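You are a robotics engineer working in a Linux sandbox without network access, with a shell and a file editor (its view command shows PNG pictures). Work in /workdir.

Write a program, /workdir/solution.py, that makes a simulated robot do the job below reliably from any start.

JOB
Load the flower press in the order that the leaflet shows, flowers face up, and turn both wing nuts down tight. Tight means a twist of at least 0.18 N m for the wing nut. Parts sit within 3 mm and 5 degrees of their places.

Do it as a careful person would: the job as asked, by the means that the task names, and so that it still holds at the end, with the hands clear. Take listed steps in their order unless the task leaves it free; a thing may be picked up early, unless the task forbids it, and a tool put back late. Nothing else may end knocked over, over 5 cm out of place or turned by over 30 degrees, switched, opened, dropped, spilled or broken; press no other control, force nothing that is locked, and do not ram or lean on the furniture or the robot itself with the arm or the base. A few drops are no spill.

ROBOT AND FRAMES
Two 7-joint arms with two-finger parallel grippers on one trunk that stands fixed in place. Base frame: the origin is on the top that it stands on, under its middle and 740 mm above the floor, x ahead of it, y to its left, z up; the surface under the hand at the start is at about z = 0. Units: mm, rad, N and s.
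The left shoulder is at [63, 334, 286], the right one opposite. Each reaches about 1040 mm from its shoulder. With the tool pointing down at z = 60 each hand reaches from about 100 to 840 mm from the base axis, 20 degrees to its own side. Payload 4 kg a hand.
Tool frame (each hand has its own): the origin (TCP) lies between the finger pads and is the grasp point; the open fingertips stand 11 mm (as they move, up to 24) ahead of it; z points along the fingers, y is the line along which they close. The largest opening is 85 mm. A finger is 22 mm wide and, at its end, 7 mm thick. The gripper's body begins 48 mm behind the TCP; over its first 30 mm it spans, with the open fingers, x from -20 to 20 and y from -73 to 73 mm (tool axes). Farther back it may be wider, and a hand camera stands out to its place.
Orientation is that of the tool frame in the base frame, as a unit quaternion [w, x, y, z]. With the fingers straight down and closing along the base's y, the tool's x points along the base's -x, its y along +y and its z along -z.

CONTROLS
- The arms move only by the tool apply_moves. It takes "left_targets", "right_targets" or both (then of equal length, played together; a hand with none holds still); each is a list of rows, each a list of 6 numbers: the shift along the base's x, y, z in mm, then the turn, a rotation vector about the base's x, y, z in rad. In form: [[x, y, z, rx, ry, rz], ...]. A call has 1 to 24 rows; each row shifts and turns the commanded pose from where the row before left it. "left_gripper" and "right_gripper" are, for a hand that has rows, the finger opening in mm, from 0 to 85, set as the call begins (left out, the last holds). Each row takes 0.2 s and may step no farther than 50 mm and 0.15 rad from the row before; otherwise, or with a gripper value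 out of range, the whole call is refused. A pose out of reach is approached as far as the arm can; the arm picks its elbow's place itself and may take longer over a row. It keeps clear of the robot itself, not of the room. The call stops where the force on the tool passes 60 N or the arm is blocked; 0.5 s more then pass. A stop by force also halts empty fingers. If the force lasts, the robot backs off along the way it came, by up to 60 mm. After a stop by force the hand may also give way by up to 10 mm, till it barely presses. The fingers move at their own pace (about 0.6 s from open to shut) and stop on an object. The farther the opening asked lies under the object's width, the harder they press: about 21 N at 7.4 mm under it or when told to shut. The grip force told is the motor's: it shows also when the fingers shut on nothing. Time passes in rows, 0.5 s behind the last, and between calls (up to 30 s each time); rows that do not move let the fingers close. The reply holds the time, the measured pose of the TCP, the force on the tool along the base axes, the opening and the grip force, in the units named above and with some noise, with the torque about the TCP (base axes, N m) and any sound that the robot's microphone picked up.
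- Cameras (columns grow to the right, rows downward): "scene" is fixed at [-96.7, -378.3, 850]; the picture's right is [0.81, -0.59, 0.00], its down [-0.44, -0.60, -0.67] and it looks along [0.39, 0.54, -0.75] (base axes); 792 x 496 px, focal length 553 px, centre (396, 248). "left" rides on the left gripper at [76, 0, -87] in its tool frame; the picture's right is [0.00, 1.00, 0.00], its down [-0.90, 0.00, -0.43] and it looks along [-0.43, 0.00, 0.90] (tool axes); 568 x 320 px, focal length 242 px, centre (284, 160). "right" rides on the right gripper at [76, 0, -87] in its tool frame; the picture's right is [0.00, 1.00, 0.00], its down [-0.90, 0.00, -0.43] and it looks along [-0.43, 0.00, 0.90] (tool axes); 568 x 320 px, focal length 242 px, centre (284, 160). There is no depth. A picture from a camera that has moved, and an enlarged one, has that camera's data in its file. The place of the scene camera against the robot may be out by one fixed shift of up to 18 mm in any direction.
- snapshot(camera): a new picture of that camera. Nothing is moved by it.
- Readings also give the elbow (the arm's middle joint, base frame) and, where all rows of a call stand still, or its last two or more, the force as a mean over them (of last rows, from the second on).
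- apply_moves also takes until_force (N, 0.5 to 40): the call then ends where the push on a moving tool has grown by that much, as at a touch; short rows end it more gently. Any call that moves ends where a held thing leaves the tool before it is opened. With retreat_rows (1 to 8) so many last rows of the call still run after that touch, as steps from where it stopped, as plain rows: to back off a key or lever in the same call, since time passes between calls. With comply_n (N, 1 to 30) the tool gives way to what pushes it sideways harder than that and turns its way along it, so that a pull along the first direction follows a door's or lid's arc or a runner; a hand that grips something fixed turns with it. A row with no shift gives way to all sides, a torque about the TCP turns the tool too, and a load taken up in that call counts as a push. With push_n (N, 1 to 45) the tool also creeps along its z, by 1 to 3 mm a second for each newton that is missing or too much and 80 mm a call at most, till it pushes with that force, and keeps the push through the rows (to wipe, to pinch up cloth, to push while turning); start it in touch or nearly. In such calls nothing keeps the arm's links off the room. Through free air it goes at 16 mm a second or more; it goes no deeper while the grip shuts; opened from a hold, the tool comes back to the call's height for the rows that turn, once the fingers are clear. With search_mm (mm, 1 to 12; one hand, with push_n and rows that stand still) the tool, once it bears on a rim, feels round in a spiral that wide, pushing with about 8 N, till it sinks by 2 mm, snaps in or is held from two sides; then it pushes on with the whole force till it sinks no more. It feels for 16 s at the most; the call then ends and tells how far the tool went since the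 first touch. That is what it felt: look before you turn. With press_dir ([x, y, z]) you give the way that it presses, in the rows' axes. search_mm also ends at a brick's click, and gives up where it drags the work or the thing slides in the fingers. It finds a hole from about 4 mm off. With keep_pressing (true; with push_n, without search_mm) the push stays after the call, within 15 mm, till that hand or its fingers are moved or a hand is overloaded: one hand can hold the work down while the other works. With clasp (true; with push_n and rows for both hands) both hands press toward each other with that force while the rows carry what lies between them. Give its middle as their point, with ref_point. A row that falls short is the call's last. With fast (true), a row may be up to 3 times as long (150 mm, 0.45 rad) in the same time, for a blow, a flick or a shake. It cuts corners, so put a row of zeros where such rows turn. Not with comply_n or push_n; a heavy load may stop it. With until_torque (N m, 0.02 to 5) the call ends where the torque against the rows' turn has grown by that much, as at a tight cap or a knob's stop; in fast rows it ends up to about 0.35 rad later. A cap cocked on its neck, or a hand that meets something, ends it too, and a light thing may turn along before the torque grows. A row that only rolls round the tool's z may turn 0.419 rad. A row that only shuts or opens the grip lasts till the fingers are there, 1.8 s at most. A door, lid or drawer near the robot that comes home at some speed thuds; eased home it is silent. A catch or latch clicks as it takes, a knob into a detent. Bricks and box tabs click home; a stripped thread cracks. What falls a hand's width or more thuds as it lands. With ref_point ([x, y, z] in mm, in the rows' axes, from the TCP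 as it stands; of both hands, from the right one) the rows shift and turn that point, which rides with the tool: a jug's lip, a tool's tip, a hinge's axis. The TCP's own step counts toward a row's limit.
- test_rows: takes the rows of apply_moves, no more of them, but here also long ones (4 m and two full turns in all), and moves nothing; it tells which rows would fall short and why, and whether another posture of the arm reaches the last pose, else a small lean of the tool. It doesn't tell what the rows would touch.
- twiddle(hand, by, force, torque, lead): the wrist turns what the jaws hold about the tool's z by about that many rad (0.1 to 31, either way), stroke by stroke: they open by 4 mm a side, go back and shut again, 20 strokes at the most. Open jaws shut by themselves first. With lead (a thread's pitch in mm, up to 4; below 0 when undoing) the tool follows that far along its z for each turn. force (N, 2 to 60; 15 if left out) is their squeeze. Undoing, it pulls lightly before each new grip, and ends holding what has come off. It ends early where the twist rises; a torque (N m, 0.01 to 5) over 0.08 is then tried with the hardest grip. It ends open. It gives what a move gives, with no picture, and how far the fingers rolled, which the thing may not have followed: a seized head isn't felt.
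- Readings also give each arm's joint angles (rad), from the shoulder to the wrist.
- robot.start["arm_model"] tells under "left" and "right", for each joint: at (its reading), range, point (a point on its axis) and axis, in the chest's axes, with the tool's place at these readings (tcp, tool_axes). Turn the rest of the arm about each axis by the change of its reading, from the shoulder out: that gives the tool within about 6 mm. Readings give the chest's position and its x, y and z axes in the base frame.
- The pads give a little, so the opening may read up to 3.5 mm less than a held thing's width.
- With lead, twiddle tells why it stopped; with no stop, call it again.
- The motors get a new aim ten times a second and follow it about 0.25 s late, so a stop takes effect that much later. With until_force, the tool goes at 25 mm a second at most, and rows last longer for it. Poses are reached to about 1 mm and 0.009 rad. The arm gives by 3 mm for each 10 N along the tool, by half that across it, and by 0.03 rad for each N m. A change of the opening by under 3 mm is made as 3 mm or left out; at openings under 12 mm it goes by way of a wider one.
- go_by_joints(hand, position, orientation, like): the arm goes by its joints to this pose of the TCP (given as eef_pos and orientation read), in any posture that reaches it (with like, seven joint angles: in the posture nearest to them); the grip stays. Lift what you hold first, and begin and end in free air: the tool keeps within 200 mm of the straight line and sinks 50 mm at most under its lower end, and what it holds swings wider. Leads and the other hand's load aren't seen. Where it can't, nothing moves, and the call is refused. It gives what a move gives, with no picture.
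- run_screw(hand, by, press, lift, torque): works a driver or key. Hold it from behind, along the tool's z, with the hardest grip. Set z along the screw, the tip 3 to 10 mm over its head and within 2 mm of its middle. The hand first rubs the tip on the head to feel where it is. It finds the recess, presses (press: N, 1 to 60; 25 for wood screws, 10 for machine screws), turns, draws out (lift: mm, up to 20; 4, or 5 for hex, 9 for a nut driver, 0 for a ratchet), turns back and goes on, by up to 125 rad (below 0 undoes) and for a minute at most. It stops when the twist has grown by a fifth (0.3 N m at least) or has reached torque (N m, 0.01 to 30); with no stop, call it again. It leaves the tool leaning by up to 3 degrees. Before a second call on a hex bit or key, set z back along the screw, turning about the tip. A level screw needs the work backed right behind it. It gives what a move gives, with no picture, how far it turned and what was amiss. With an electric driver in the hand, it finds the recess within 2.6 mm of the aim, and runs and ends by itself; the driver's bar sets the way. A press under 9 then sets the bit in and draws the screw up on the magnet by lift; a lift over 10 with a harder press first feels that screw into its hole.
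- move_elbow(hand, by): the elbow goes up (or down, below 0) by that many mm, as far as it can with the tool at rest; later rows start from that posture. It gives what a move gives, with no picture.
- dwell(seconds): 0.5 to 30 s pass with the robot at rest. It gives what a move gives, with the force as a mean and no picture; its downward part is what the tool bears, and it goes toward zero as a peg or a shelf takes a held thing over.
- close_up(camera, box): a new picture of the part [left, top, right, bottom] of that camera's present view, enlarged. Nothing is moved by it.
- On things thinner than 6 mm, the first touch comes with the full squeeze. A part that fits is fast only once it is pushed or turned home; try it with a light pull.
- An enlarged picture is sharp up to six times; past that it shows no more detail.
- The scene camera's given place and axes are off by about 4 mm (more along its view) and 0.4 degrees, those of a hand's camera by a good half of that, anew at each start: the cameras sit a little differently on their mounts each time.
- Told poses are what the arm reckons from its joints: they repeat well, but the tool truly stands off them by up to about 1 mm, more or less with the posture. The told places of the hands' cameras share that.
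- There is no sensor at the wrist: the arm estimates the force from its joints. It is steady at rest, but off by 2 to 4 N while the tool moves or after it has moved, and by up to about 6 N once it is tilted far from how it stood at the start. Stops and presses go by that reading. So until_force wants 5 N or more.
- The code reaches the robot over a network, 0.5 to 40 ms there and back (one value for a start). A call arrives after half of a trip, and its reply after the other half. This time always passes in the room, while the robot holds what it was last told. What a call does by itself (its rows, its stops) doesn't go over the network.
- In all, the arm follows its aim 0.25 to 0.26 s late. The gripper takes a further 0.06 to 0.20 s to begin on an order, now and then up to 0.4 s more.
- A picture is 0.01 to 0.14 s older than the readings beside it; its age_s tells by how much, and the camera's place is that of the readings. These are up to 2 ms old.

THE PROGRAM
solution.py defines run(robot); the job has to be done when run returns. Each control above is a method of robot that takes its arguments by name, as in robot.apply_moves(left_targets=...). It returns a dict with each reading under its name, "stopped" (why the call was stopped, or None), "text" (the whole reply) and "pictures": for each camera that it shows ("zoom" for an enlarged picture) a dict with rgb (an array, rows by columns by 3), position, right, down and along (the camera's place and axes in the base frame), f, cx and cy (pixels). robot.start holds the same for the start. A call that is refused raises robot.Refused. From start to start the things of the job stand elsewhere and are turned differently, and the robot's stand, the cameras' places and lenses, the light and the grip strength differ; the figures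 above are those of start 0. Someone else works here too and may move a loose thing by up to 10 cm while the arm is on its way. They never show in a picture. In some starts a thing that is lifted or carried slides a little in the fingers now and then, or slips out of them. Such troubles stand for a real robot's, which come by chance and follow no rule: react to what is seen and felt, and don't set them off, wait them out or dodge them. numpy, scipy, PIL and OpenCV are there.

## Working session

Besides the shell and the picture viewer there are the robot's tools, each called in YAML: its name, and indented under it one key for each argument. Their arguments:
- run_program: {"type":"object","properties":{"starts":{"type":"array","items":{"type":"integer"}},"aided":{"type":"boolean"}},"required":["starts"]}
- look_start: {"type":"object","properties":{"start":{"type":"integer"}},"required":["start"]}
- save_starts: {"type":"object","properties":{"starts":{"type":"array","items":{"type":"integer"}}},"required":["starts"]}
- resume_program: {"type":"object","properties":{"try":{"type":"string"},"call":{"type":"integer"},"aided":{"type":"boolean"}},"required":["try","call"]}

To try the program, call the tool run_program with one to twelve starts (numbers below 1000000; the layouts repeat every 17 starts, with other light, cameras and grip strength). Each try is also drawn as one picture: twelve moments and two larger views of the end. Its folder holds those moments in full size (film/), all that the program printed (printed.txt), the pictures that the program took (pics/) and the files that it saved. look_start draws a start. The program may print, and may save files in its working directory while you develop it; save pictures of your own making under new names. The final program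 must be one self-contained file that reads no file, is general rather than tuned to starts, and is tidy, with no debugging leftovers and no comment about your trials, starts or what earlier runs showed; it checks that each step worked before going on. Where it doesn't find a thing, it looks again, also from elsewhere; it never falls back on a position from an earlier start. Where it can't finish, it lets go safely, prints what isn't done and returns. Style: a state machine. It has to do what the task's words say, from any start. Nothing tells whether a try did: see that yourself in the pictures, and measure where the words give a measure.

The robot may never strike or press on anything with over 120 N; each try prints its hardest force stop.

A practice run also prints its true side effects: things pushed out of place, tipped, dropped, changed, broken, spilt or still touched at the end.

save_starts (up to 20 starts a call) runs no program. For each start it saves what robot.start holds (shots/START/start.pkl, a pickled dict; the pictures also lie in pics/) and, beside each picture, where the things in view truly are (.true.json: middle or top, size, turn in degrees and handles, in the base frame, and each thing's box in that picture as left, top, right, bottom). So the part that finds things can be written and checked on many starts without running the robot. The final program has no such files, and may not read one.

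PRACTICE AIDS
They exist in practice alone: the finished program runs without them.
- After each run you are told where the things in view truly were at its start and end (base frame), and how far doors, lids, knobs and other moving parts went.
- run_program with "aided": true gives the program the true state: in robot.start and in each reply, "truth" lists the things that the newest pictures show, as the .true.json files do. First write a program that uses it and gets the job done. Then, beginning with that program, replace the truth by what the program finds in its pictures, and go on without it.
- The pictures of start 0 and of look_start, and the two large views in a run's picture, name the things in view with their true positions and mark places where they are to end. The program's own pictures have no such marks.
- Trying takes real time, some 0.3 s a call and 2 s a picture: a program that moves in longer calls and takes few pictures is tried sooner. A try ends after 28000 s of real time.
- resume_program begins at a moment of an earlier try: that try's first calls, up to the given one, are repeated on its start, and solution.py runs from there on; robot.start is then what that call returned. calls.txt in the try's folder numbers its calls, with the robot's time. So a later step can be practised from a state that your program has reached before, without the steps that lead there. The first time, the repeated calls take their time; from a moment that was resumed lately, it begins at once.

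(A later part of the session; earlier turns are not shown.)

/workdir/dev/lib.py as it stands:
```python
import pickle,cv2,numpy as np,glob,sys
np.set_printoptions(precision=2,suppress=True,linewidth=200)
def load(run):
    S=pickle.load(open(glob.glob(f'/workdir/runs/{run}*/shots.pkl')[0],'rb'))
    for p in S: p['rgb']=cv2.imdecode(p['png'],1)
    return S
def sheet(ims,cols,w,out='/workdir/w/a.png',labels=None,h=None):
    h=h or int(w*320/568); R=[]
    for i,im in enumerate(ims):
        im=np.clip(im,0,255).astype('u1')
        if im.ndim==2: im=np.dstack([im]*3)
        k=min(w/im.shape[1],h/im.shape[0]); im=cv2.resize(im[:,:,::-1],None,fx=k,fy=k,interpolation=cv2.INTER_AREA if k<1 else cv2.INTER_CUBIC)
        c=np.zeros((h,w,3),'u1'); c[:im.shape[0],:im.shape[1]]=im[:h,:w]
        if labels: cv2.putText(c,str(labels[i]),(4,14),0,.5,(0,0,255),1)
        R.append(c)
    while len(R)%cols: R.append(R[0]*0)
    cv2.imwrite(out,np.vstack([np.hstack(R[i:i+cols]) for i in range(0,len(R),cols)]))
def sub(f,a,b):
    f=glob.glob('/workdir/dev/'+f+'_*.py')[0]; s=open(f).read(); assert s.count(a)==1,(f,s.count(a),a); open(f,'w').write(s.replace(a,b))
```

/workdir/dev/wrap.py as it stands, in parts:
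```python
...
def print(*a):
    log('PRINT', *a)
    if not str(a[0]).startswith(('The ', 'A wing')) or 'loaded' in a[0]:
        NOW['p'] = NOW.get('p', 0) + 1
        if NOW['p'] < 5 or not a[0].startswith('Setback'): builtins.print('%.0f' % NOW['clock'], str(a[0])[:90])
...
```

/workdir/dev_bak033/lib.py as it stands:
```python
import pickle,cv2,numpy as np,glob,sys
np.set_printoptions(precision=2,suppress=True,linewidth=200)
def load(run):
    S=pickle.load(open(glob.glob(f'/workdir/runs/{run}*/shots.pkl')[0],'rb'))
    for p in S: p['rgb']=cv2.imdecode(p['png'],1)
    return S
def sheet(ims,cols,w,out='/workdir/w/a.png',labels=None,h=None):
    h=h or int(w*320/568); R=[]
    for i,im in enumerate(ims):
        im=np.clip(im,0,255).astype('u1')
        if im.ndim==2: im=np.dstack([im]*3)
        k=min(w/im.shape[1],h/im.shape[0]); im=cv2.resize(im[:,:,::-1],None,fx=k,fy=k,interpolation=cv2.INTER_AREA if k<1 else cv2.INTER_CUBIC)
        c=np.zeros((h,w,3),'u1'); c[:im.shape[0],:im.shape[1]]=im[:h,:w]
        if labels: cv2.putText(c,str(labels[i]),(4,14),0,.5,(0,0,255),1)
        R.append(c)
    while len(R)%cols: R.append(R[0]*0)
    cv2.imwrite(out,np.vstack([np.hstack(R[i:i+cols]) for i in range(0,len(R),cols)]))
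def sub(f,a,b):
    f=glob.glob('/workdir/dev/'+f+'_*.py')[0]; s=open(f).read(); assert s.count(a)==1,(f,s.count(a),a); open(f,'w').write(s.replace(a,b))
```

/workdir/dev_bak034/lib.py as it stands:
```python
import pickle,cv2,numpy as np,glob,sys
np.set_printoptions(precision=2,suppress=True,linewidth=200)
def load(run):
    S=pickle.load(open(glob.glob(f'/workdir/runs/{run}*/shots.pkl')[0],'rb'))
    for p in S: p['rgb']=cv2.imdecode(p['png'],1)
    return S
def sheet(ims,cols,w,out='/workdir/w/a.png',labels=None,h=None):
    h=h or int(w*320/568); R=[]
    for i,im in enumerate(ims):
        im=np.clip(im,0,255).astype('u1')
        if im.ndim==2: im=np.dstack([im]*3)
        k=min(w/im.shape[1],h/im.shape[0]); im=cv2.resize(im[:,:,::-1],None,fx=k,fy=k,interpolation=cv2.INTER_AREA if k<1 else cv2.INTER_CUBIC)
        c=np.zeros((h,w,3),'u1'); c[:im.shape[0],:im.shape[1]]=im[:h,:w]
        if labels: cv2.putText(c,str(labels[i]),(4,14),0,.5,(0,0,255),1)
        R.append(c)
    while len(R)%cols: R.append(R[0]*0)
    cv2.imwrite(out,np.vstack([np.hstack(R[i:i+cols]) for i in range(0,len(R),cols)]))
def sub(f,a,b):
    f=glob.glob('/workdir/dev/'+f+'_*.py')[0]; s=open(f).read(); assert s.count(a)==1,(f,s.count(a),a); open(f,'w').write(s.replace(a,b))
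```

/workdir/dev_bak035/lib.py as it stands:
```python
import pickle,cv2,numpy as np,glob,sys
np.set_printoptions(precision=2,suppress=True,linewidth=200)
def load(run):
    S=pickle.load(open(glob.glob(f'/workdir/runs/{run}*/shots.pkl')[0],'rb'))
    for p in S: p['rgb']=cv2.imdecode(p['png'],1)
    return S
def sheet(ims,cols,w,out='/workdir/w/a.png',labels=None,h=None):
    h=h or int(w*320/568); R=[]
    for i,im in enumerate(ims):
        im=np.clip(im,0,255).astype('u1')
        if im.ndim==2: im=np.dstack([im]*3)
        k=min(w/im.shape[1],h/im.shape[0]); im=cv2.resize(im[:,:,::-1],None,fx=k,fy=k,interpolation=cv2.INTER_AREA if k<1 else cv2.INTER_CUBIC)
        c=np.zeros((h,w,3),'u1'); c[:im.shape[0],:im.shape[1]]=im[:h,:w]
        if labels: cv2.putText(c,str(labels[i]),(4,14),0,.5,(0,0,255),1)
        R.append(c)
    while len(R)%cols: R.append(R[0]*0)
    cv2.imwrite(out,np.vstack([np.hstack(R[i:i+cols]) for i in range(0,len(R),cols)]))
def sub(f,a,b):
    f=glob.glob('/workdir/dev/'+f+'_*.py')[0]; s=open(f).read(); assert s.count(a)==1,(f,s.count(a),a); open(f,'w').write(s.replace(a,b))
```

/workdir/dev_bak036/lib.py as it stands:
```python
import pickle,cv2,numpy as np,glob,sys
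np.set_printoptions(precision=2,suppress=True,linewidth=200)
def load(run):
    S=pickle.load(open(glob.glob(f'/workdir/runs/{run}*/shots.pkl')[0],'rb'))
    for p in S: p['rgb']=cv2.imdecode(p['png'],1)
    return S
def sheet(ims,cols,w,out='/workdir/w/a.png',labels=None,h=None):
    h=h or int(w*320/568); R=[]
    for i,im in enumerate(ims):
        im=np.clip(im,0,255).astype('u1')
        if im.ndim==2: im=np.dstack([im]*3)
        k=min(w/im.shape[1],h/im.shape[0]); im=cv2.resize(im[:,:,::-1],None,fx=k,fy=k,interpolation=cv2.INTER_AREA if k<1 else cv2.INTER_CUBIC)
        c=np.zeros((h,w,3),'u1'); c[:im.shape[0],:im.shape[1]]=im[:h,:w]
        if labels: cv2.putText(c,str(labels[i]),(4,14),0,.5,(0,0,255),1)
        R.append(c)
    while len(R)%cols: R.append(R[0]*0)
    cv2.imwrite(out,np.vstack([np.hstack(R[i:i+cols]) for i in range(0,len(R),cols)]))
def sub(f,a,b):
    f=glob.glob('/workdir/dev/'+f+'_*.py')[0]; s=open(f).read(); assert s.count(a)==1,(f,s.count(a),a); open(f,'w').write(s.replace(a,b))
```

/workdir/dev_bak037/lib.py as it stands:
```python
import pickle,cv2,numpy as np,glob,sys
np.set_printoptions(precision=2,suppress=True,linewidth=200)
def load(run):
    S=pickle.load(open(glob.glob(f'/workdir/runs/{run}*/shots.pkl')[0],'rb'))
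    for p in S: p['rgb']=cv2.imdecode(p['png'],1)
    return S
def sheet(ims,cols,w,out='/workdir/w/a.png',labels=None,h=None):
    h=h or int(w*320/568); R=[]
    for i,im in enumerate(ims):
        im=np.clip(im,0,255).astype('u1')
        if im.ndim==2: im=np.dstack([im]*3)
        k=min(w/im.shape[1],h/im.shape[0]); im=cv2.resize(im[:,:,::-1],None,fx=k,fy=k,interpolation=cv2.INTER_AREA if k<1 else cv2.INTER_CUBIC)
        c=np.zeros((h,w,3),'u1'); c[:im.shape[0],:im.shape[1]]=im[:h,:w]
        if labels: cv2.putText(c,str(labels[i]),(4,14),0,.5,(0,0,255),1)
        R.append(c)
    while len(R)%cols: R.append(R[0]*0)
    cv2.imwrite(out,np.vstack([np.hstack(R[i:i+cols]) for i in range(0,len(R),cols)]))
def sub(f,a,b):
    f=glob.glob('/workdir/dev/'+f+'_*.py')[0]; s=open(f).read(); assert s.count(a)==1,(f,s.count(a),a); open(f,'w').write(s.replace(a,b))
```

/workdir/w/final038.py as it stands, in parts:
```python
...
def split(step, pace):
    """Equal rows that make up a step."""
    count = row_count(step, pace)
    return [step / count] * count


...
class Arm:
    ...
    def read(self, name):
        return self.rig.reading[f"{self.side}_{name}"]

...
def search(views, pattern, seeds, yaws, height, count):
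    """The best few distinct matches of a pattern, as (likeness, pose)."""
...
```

View /workdir/runs/038_start220/film.png

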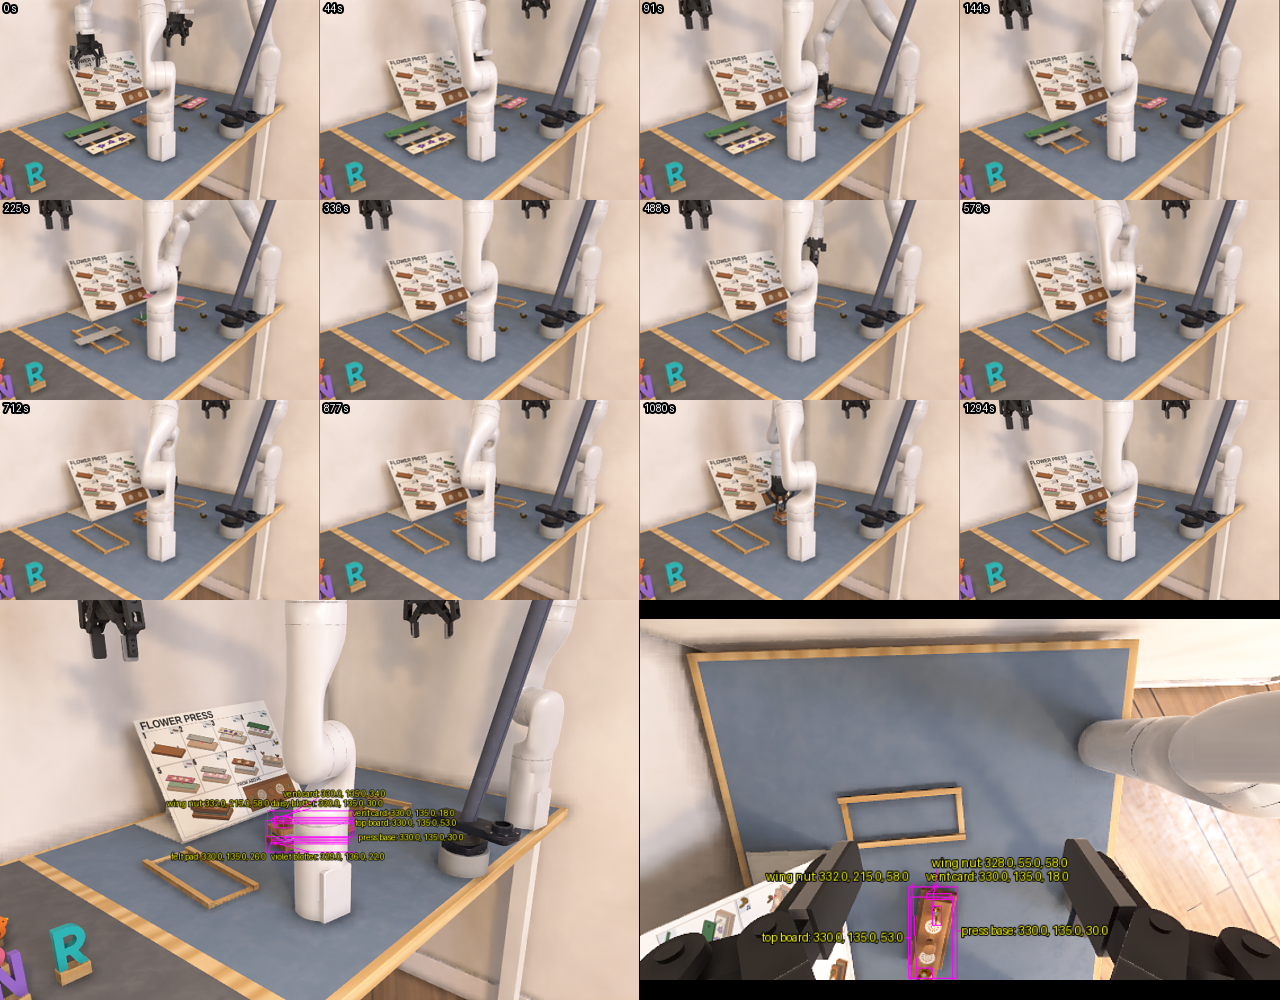

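```bash
cd /workdir; ls runs/038_start215/pics | head -8; cat > w/chk.py <<'E'
import sys,re,json
exec(open('/workdir/dev/lib.py').read())
run=sys.argv[1]; ims=[];lab=[]
for d in sorted(glob.glob(f'/workdir/runs/{run}_start*')):
    F=sorted(glob.glob(d+'/film/*.png')); a,b=[cv2.imread(f)[:,:,::-1].astype(float) for f in (F[0],F[-1])]
    ims.append((a+b)/2); lab.append(d[-3:])
sheet(ims,3,640,labels=lab,h=400)
E
python3 w/chk.py 038
```

```text
000_left.json
000_left.png
000_right.json
000_right.png
000_scene.json
000_scene.png
023_scene.json
023_scene.png
```

View /workdir/w/a.png

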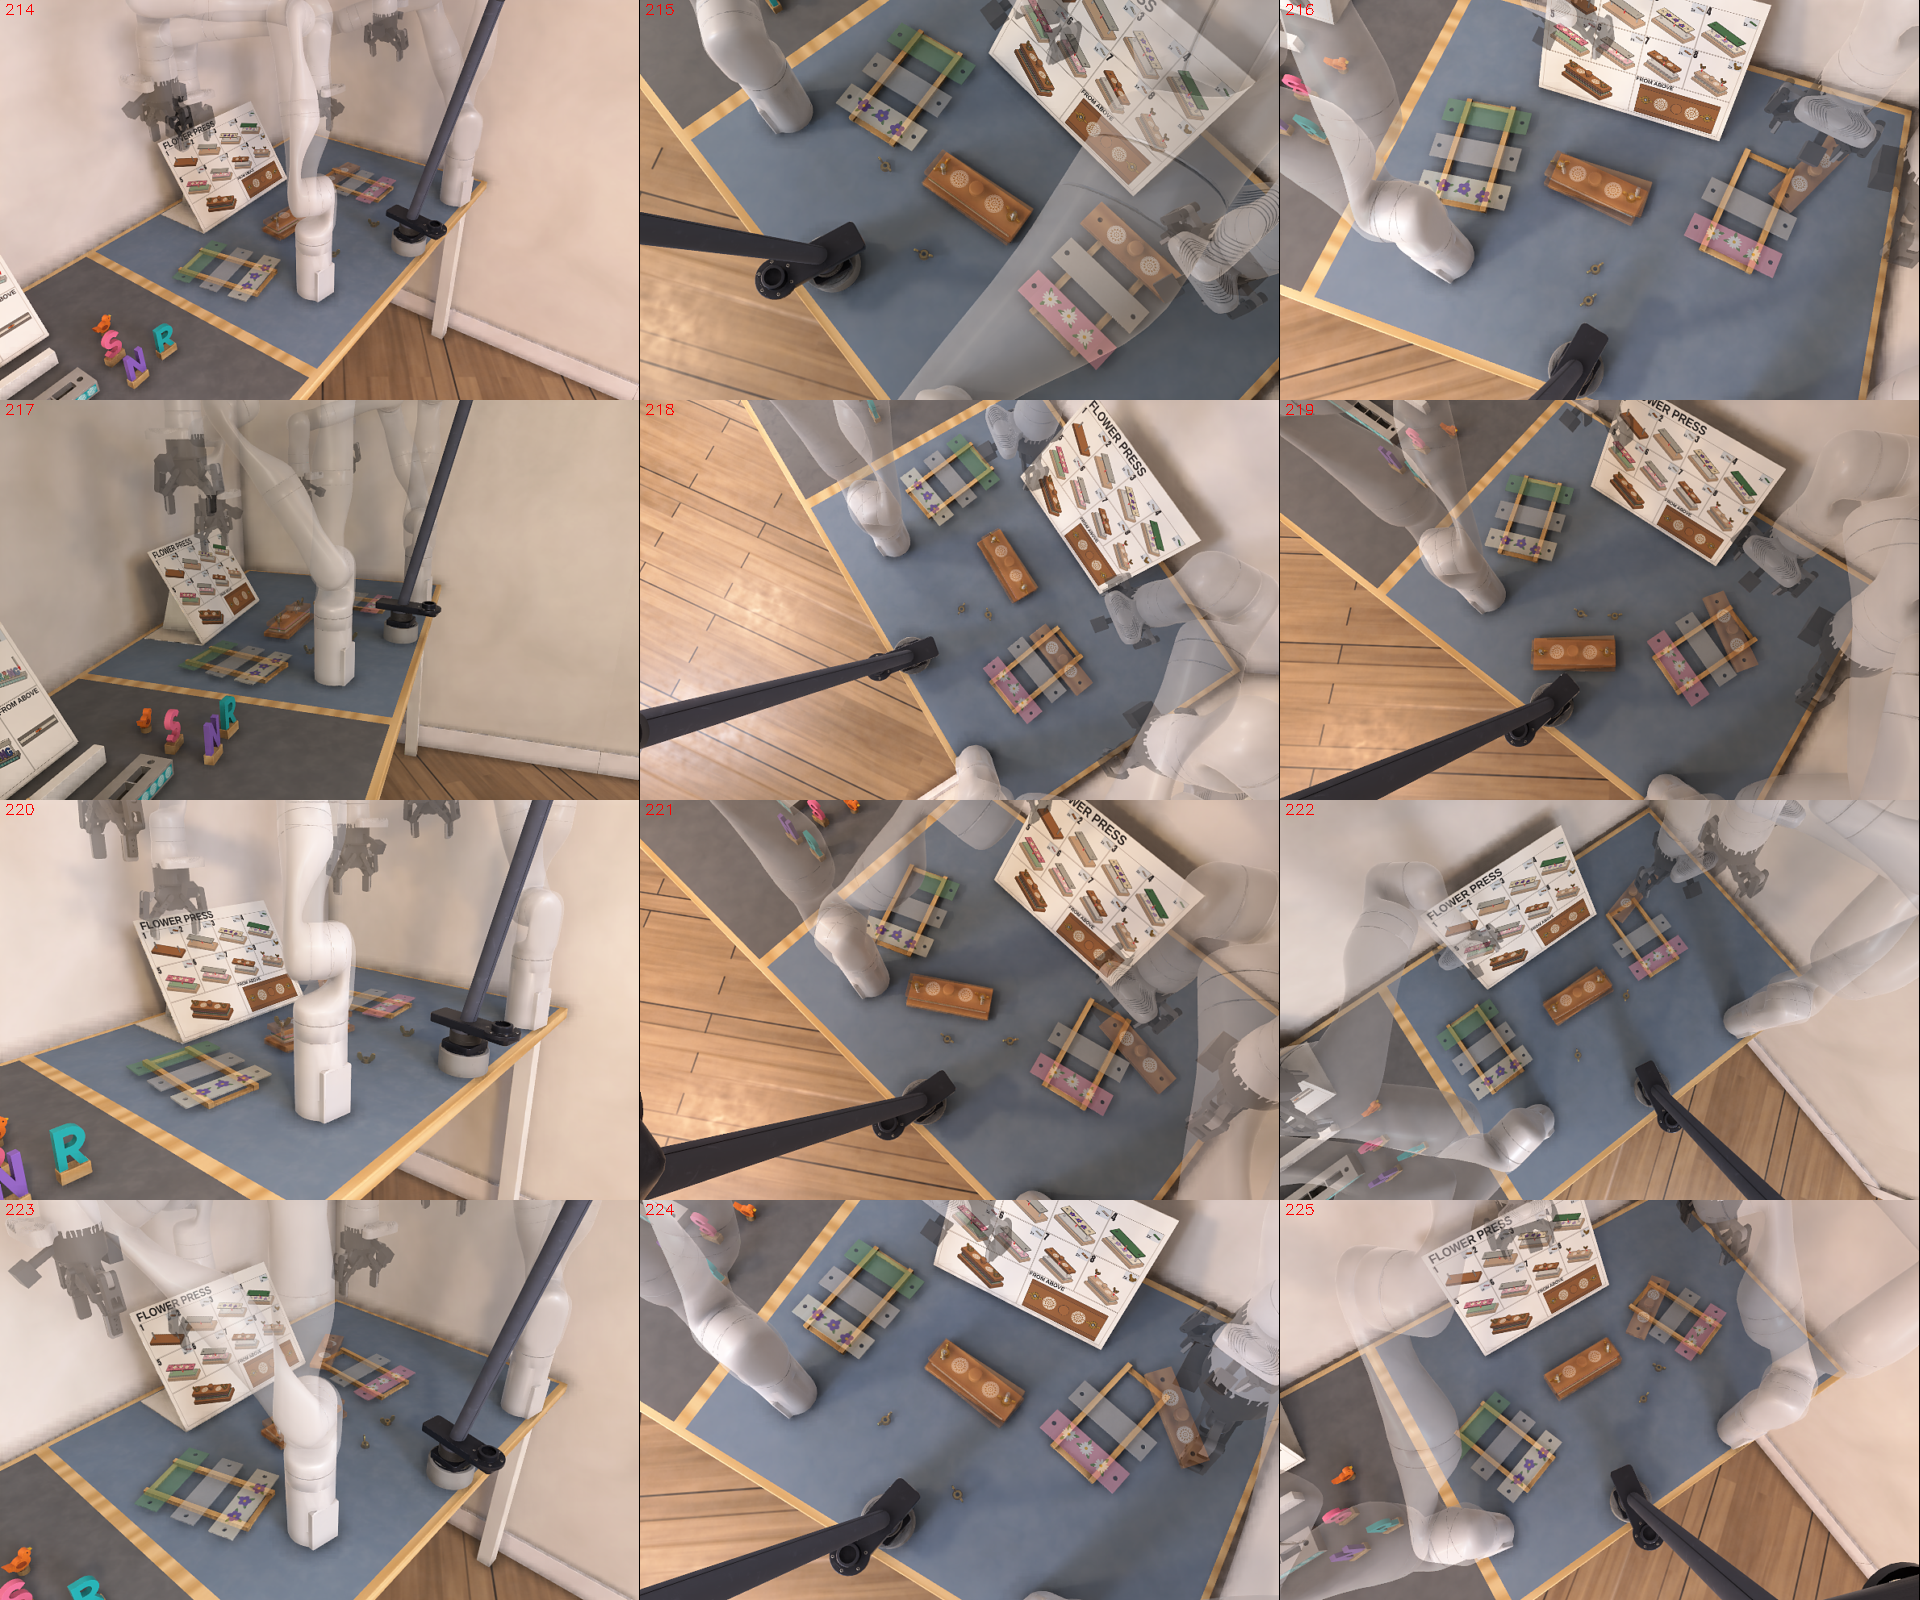

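```bash
cd /workdir; cat runs/038_start215/pics/023_scene.json | head -c 600; echo; cat > w/chk2.py <<'E'
import sys,re,json
exec(open('/workdir/dev/lib.py').read())
from multiprocessing import Pool
P={214:(341,146,-79),215:(299,-19,-65),216:(341,146,-79),217:(341,76,-79),218:(341,146,-79),219:(124,59,-41),220:(333,141,-84),221:(193,173,134),222:(341,76,-79),223:(341,146,-79),224:(328,64,-85),225:(377,-30,-79)}
def one(s):
    x,y,a=P[s]; a=np.radians(a); U,V=np.meshgrid(np.arange(-120,120,.8),np.arange(-55,55,.8)); best={}
    for f in sorted(glob.glob(f'/workdir/runs/038_start{s}/pics/*_[lr]*.png'),key=lambda f:int(f.split('/')[-1].split('_')[0])):
        j=json.load(open(f[:-4]+'.json')); j=j.get('camera',j) if isinstance(j.get('camera'),dict) else j
        im=cv2.imread(f)[:,:,::-1]
        for name,z in(('violet',24),('daisy',32)):
            W=np.dstack([x+U*np.cos(a)-V*np.sin(a),y+U*np.sin(a)+V*np.cos(a),U*0+z])-j['position']; d=W@j['along']
            if d.min()<50 or np.linalg.norm(W.mean((0,1))[:2])>130 or not 205<j['position'][2]<290: continue
            c=cv2.remap(im,np.float32(W@j['right']/d*j['f']+j['cx']),np.float32(W@j['down']/d*j['f']+j['cy']),1)
            r,g,b=c[50:88,60:240].reshape(-1,3).astype(float).T
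            k=np.mean((b>g*1.35)&(r>g*1.1)) if name=='violet' else np.mean((r>g*1.25)&(b>g*.98)&(r>b*1.15))
            if k>(.15 if name=='violet' else .2): best[name]=(c,f.split('/')[-1][:-4])
    return [best.get(n,(np.zeros((138,300,3)),'none')) for n in('violet','daisy')]
with Pool(8) as p: O=p.map(one,list(P))
sheet([c for o in O for c,_ in o],6,300,labels=[f'{s} {n}' for s,o in zip(P,O) for _,n in o],h=140)
E
python3 w/chk2.py; python3 - <<'E'
import glob,re,numpy as np
for f in sorted(glob.glob('/workdir/runs/037_start*/log.txt')):
    t=open(f).read(); i=t.find('A wing nut is tight'); s=t[t.rfind(' stroke ',0,i):i]
    tw=np.array(re.search(r'\[([^\]]*)\]',s)[1].split(),float); base=float(re.search(r'base (\S+)',s)[1])
    print(f.split('/')[-2],'last-3 mean over the free-turning level: %.2f'%(tw[-3:].mean()-base),'last: %.2f'%(tw[-1]-base),'press turned',re.search(r'turned (\S+)',s)[1])
E
diff <(sed -n '/def turn_nut/,/def regrip_nut/p' dev_bak037/p8_job.py) <(sed -n '/def turn_nut/,/def regrip_nut/p' dev/p8_job.py) && echo same nut code
```

```text
{"position": [119.9, -272.2, 986.0], "right": [0.8663, -0.4995, 0.0], "down": [-0.4766, -0.8267, -0.2989], "along": [0.1493, 0.259, -0.9543], "f": 650.2, "cx": 396.0, "cy": 248.0, "age_s": 0.122}
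037_start186 last-3 mean over the free-turning level: 0.37 last: 0.52 press turned 0.00
037_start192 last-3 mean over the free-turning level: 0.46 last: 0.72 press turned 0.00
037_start193 last-3 mean over the free-turning level: 0.38 last: 0.49 press turned 0.00
037_start197 last-3 mean over the free-turning level: 0.43 last: 0.54 press turned 0.00
037_start202 last-3 mean over the free-turning level: 0.38 last: 0.54 press turned 0.00
037_start207 last-3 mean over the free-turning level: 0.42 last: 0.64 press turned -0.01
037_start208 last-3 mean over the free-turning level: 0.44 last: 0.61 press turned 0.00
037_start209 last-3 mean over the free-turning level: 0.44 last: 0.65 press turned 0.00
037_start210 last-3 mean over the free-turning level: 0.39 last: 0.58 press turned -0.00
037_start211 last-3 mean over the free-turning level: 0.47 last: 0.65 press turned 0.02
037_start212 last-3 mean over the free-turning level: 0.36 last: 0.40 press turned 0.00
037_start213 last-3 mean over the free-turning level: 0.35 last: 0.49 press turned 0.01
same nut code
```

View /workdir/w/a.png

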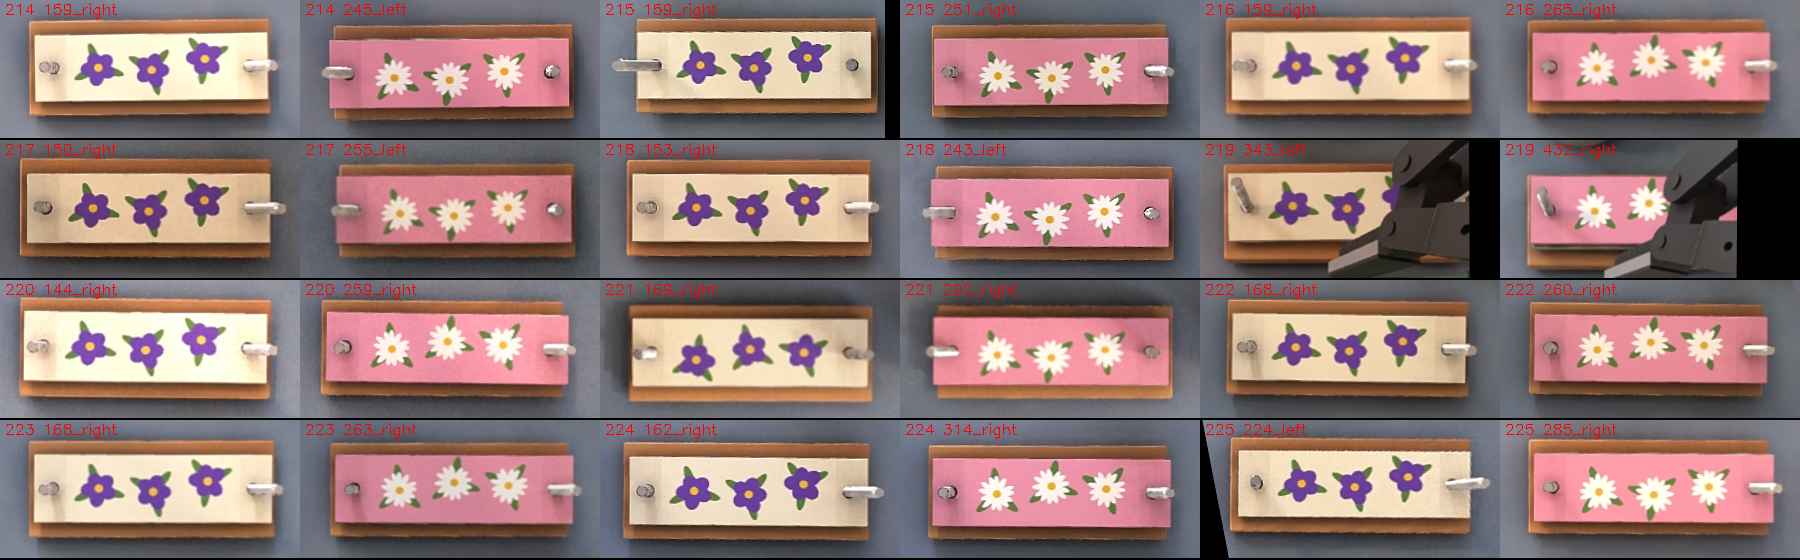

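```bash
cd /workdir; cat > w/chk3.py <<'E'
exec(open('/workdir/dev/lib.py').read())
ims=[];lab=[]
for s in (215,219,224,220,225):
    F=sorted(glob.glob(f'/workdir/runs/038_start{s}/pics/*.png'),key=lambda f:int(f.split('/')[-1].split('_')[0]))
    N=[f.split('/')[-1][:-4] for f in F]
    sc=[i for i,n in enumerate(N) if 'scene' in n and int(n.split('_')[0])>40]; print(s,[N[i] for i in sc])
    for i in sc:
        for k in (i-1,i,i+3,i+4):
            ims.append(cv2.imread(F[k])[:,:,::-1]); lab.append(f'{s} {N[k]}')
sheet(ims,8,250,labels=lab,h=160)
E
python3 w/chk3.py
```

```text
215 ['827_scene']
219 ['881_scene']
224 ['361_scene', '1132_scene']
220 ['329_scene', '377_scene', '403_scene', '482_scene']
225 ['346_scene']
```

View /workdir/w/a.png

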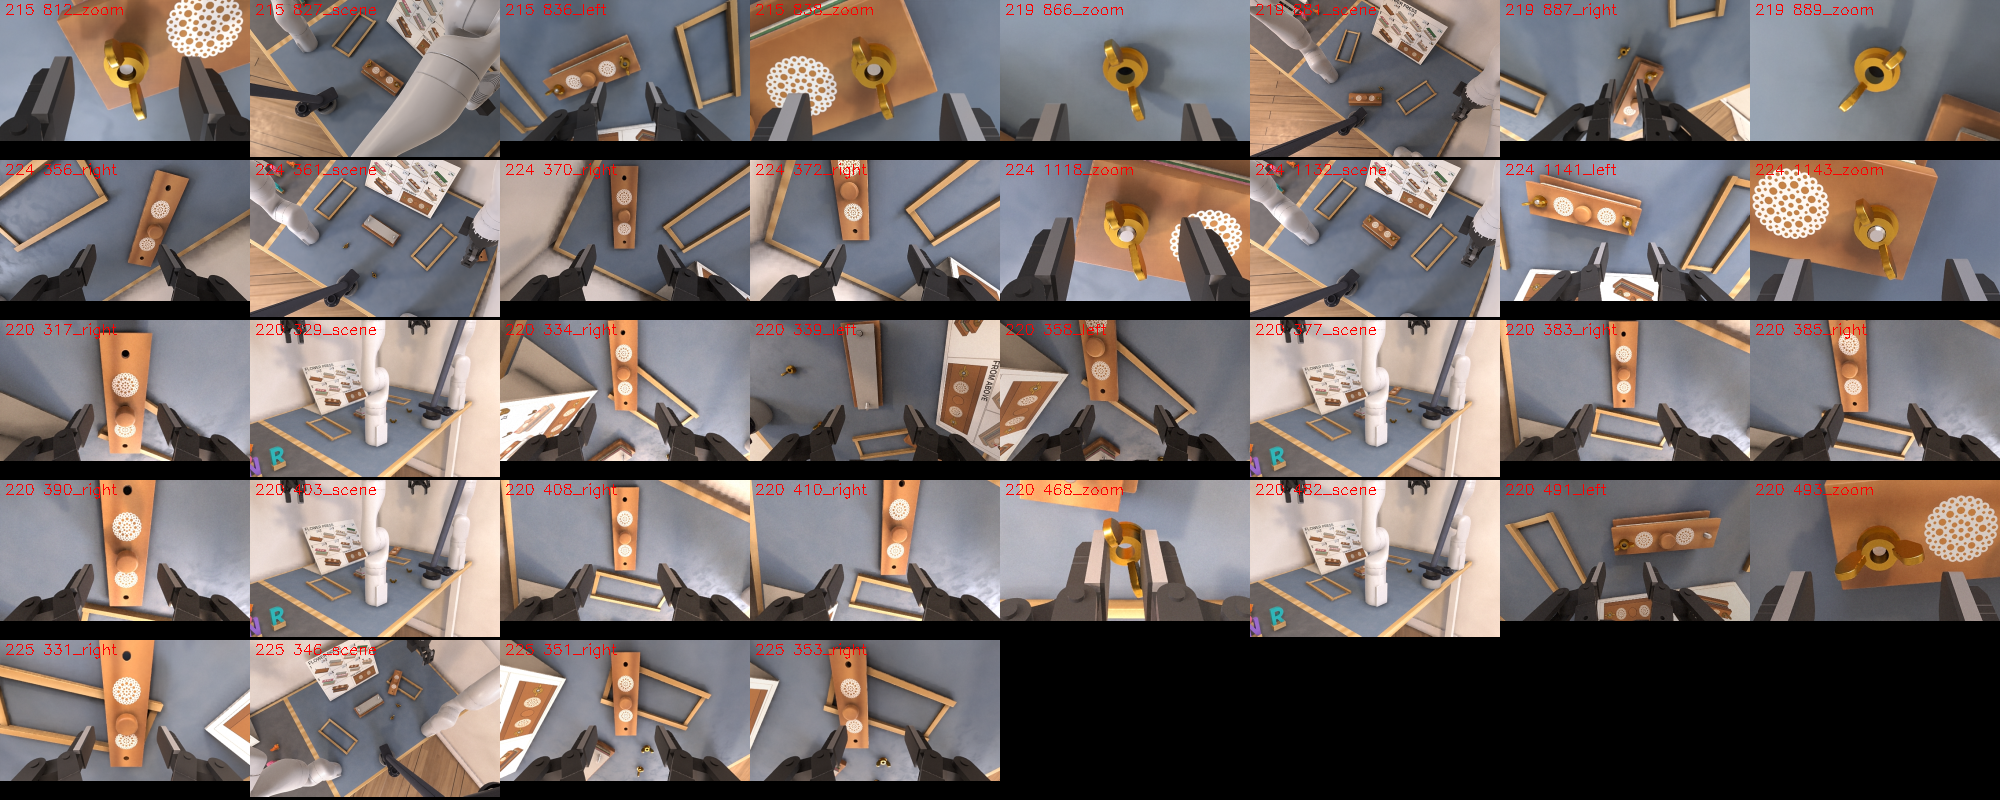

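```bash
cd /workdir; cmp solution.py runs/038_start214/solution.py && echo "same file as tried"; grep -nE "open\(|pickle|truth|DBG|imwrite|np\.(load|save)|\blog\(" solution.py; grep -niE "trial|earlier run|start [0-9]|layout|debug|todo|test" solution.py; grep -nE "^\s*#" solution.py | grep -v -- '-----' | cut -c1-150
```

```text
same file as tried
674:        logs = np.log(cv2.GaussianBlur(self.rgb, (0, 0), 0.6) + 8)
24:# Rigid frames
121:# The arms
136:# How far a way may swell outward and upward, in the order of preference.
139:# The hand camera's nominal place on the tool; its axes are the picture's right, down and along.
145:# The table's mat lies a little turned against the robot. Walls stand along its right and far edges.
149:# Where a hand waits, out of the other's way, with its camera over its half of the table.
237:    # What is in reach
286:        # The robot keeps itself clear of its own body, but not what it carries.
295:    # Moves
490:# The kit. A part's frame lies in the middle of its underside, with x along its length.
568:# The leaflet's frame lies in the middle of its lower edge, x to the reader's right, y away from them.
588:# Pictures
591:# The middle and the spread of each colour's tones (see View.measure_tones).
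692:        # A sheen makes the press's wood as light as that of the rests, but not as yellow.
694:        # Near the top of a camera's range, pale things lose the tint that tells them from the mat.
736:# Finding things by their colours. A pattern lists (points, colour, the share that is to show it).
760:        # The flowers also make up for pale neighbours.
905:# Measuring poses by edges
908:# How far a pose may be off its first guess: the shift and the turn, in the part's own axes.
1033:# Measuring poses by silhouettes
1209:# Choosing a hand, a grip and places to look from
1212:# How high a thing's underside is carried, to pass over the posts and the knob.
1215:# How high the fingertips stand over a gripped thing's underside.
1218:# Openings of the fingers that pass a nut's wings, and that pass its hub but not its flange.
1221:# How high the TCP stands over a nut's underside when the fingertips bear on its flange.
1382:# What is known about the table
1613:# The job
1625:# A nut is turned under a push that holds the press on the mat up to well over the twist asked for.
1666:    # Helpers
1686:            # Before the press's wood the brass shows only faintly; under the table there is no nut.
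1695:            # Beside the base the top board's edge shows only faintly, but its doilies bear the pose out.
1736:            # Spreading the fingers nudges a close neighbour aside.
1791:                # Before wood the brass shows too faintly; the opening alone tells that the hub is held.
1797:            # With only the far end in sight, the place along the length is better known from the pick.
1829:    # States: getting to know the table
1896:    # States: taking a part
1952:    # States: putting right what has slipped or fallen
2053:    # States: a layer
2126:    # States: a wing nut
2257:    # The end
```

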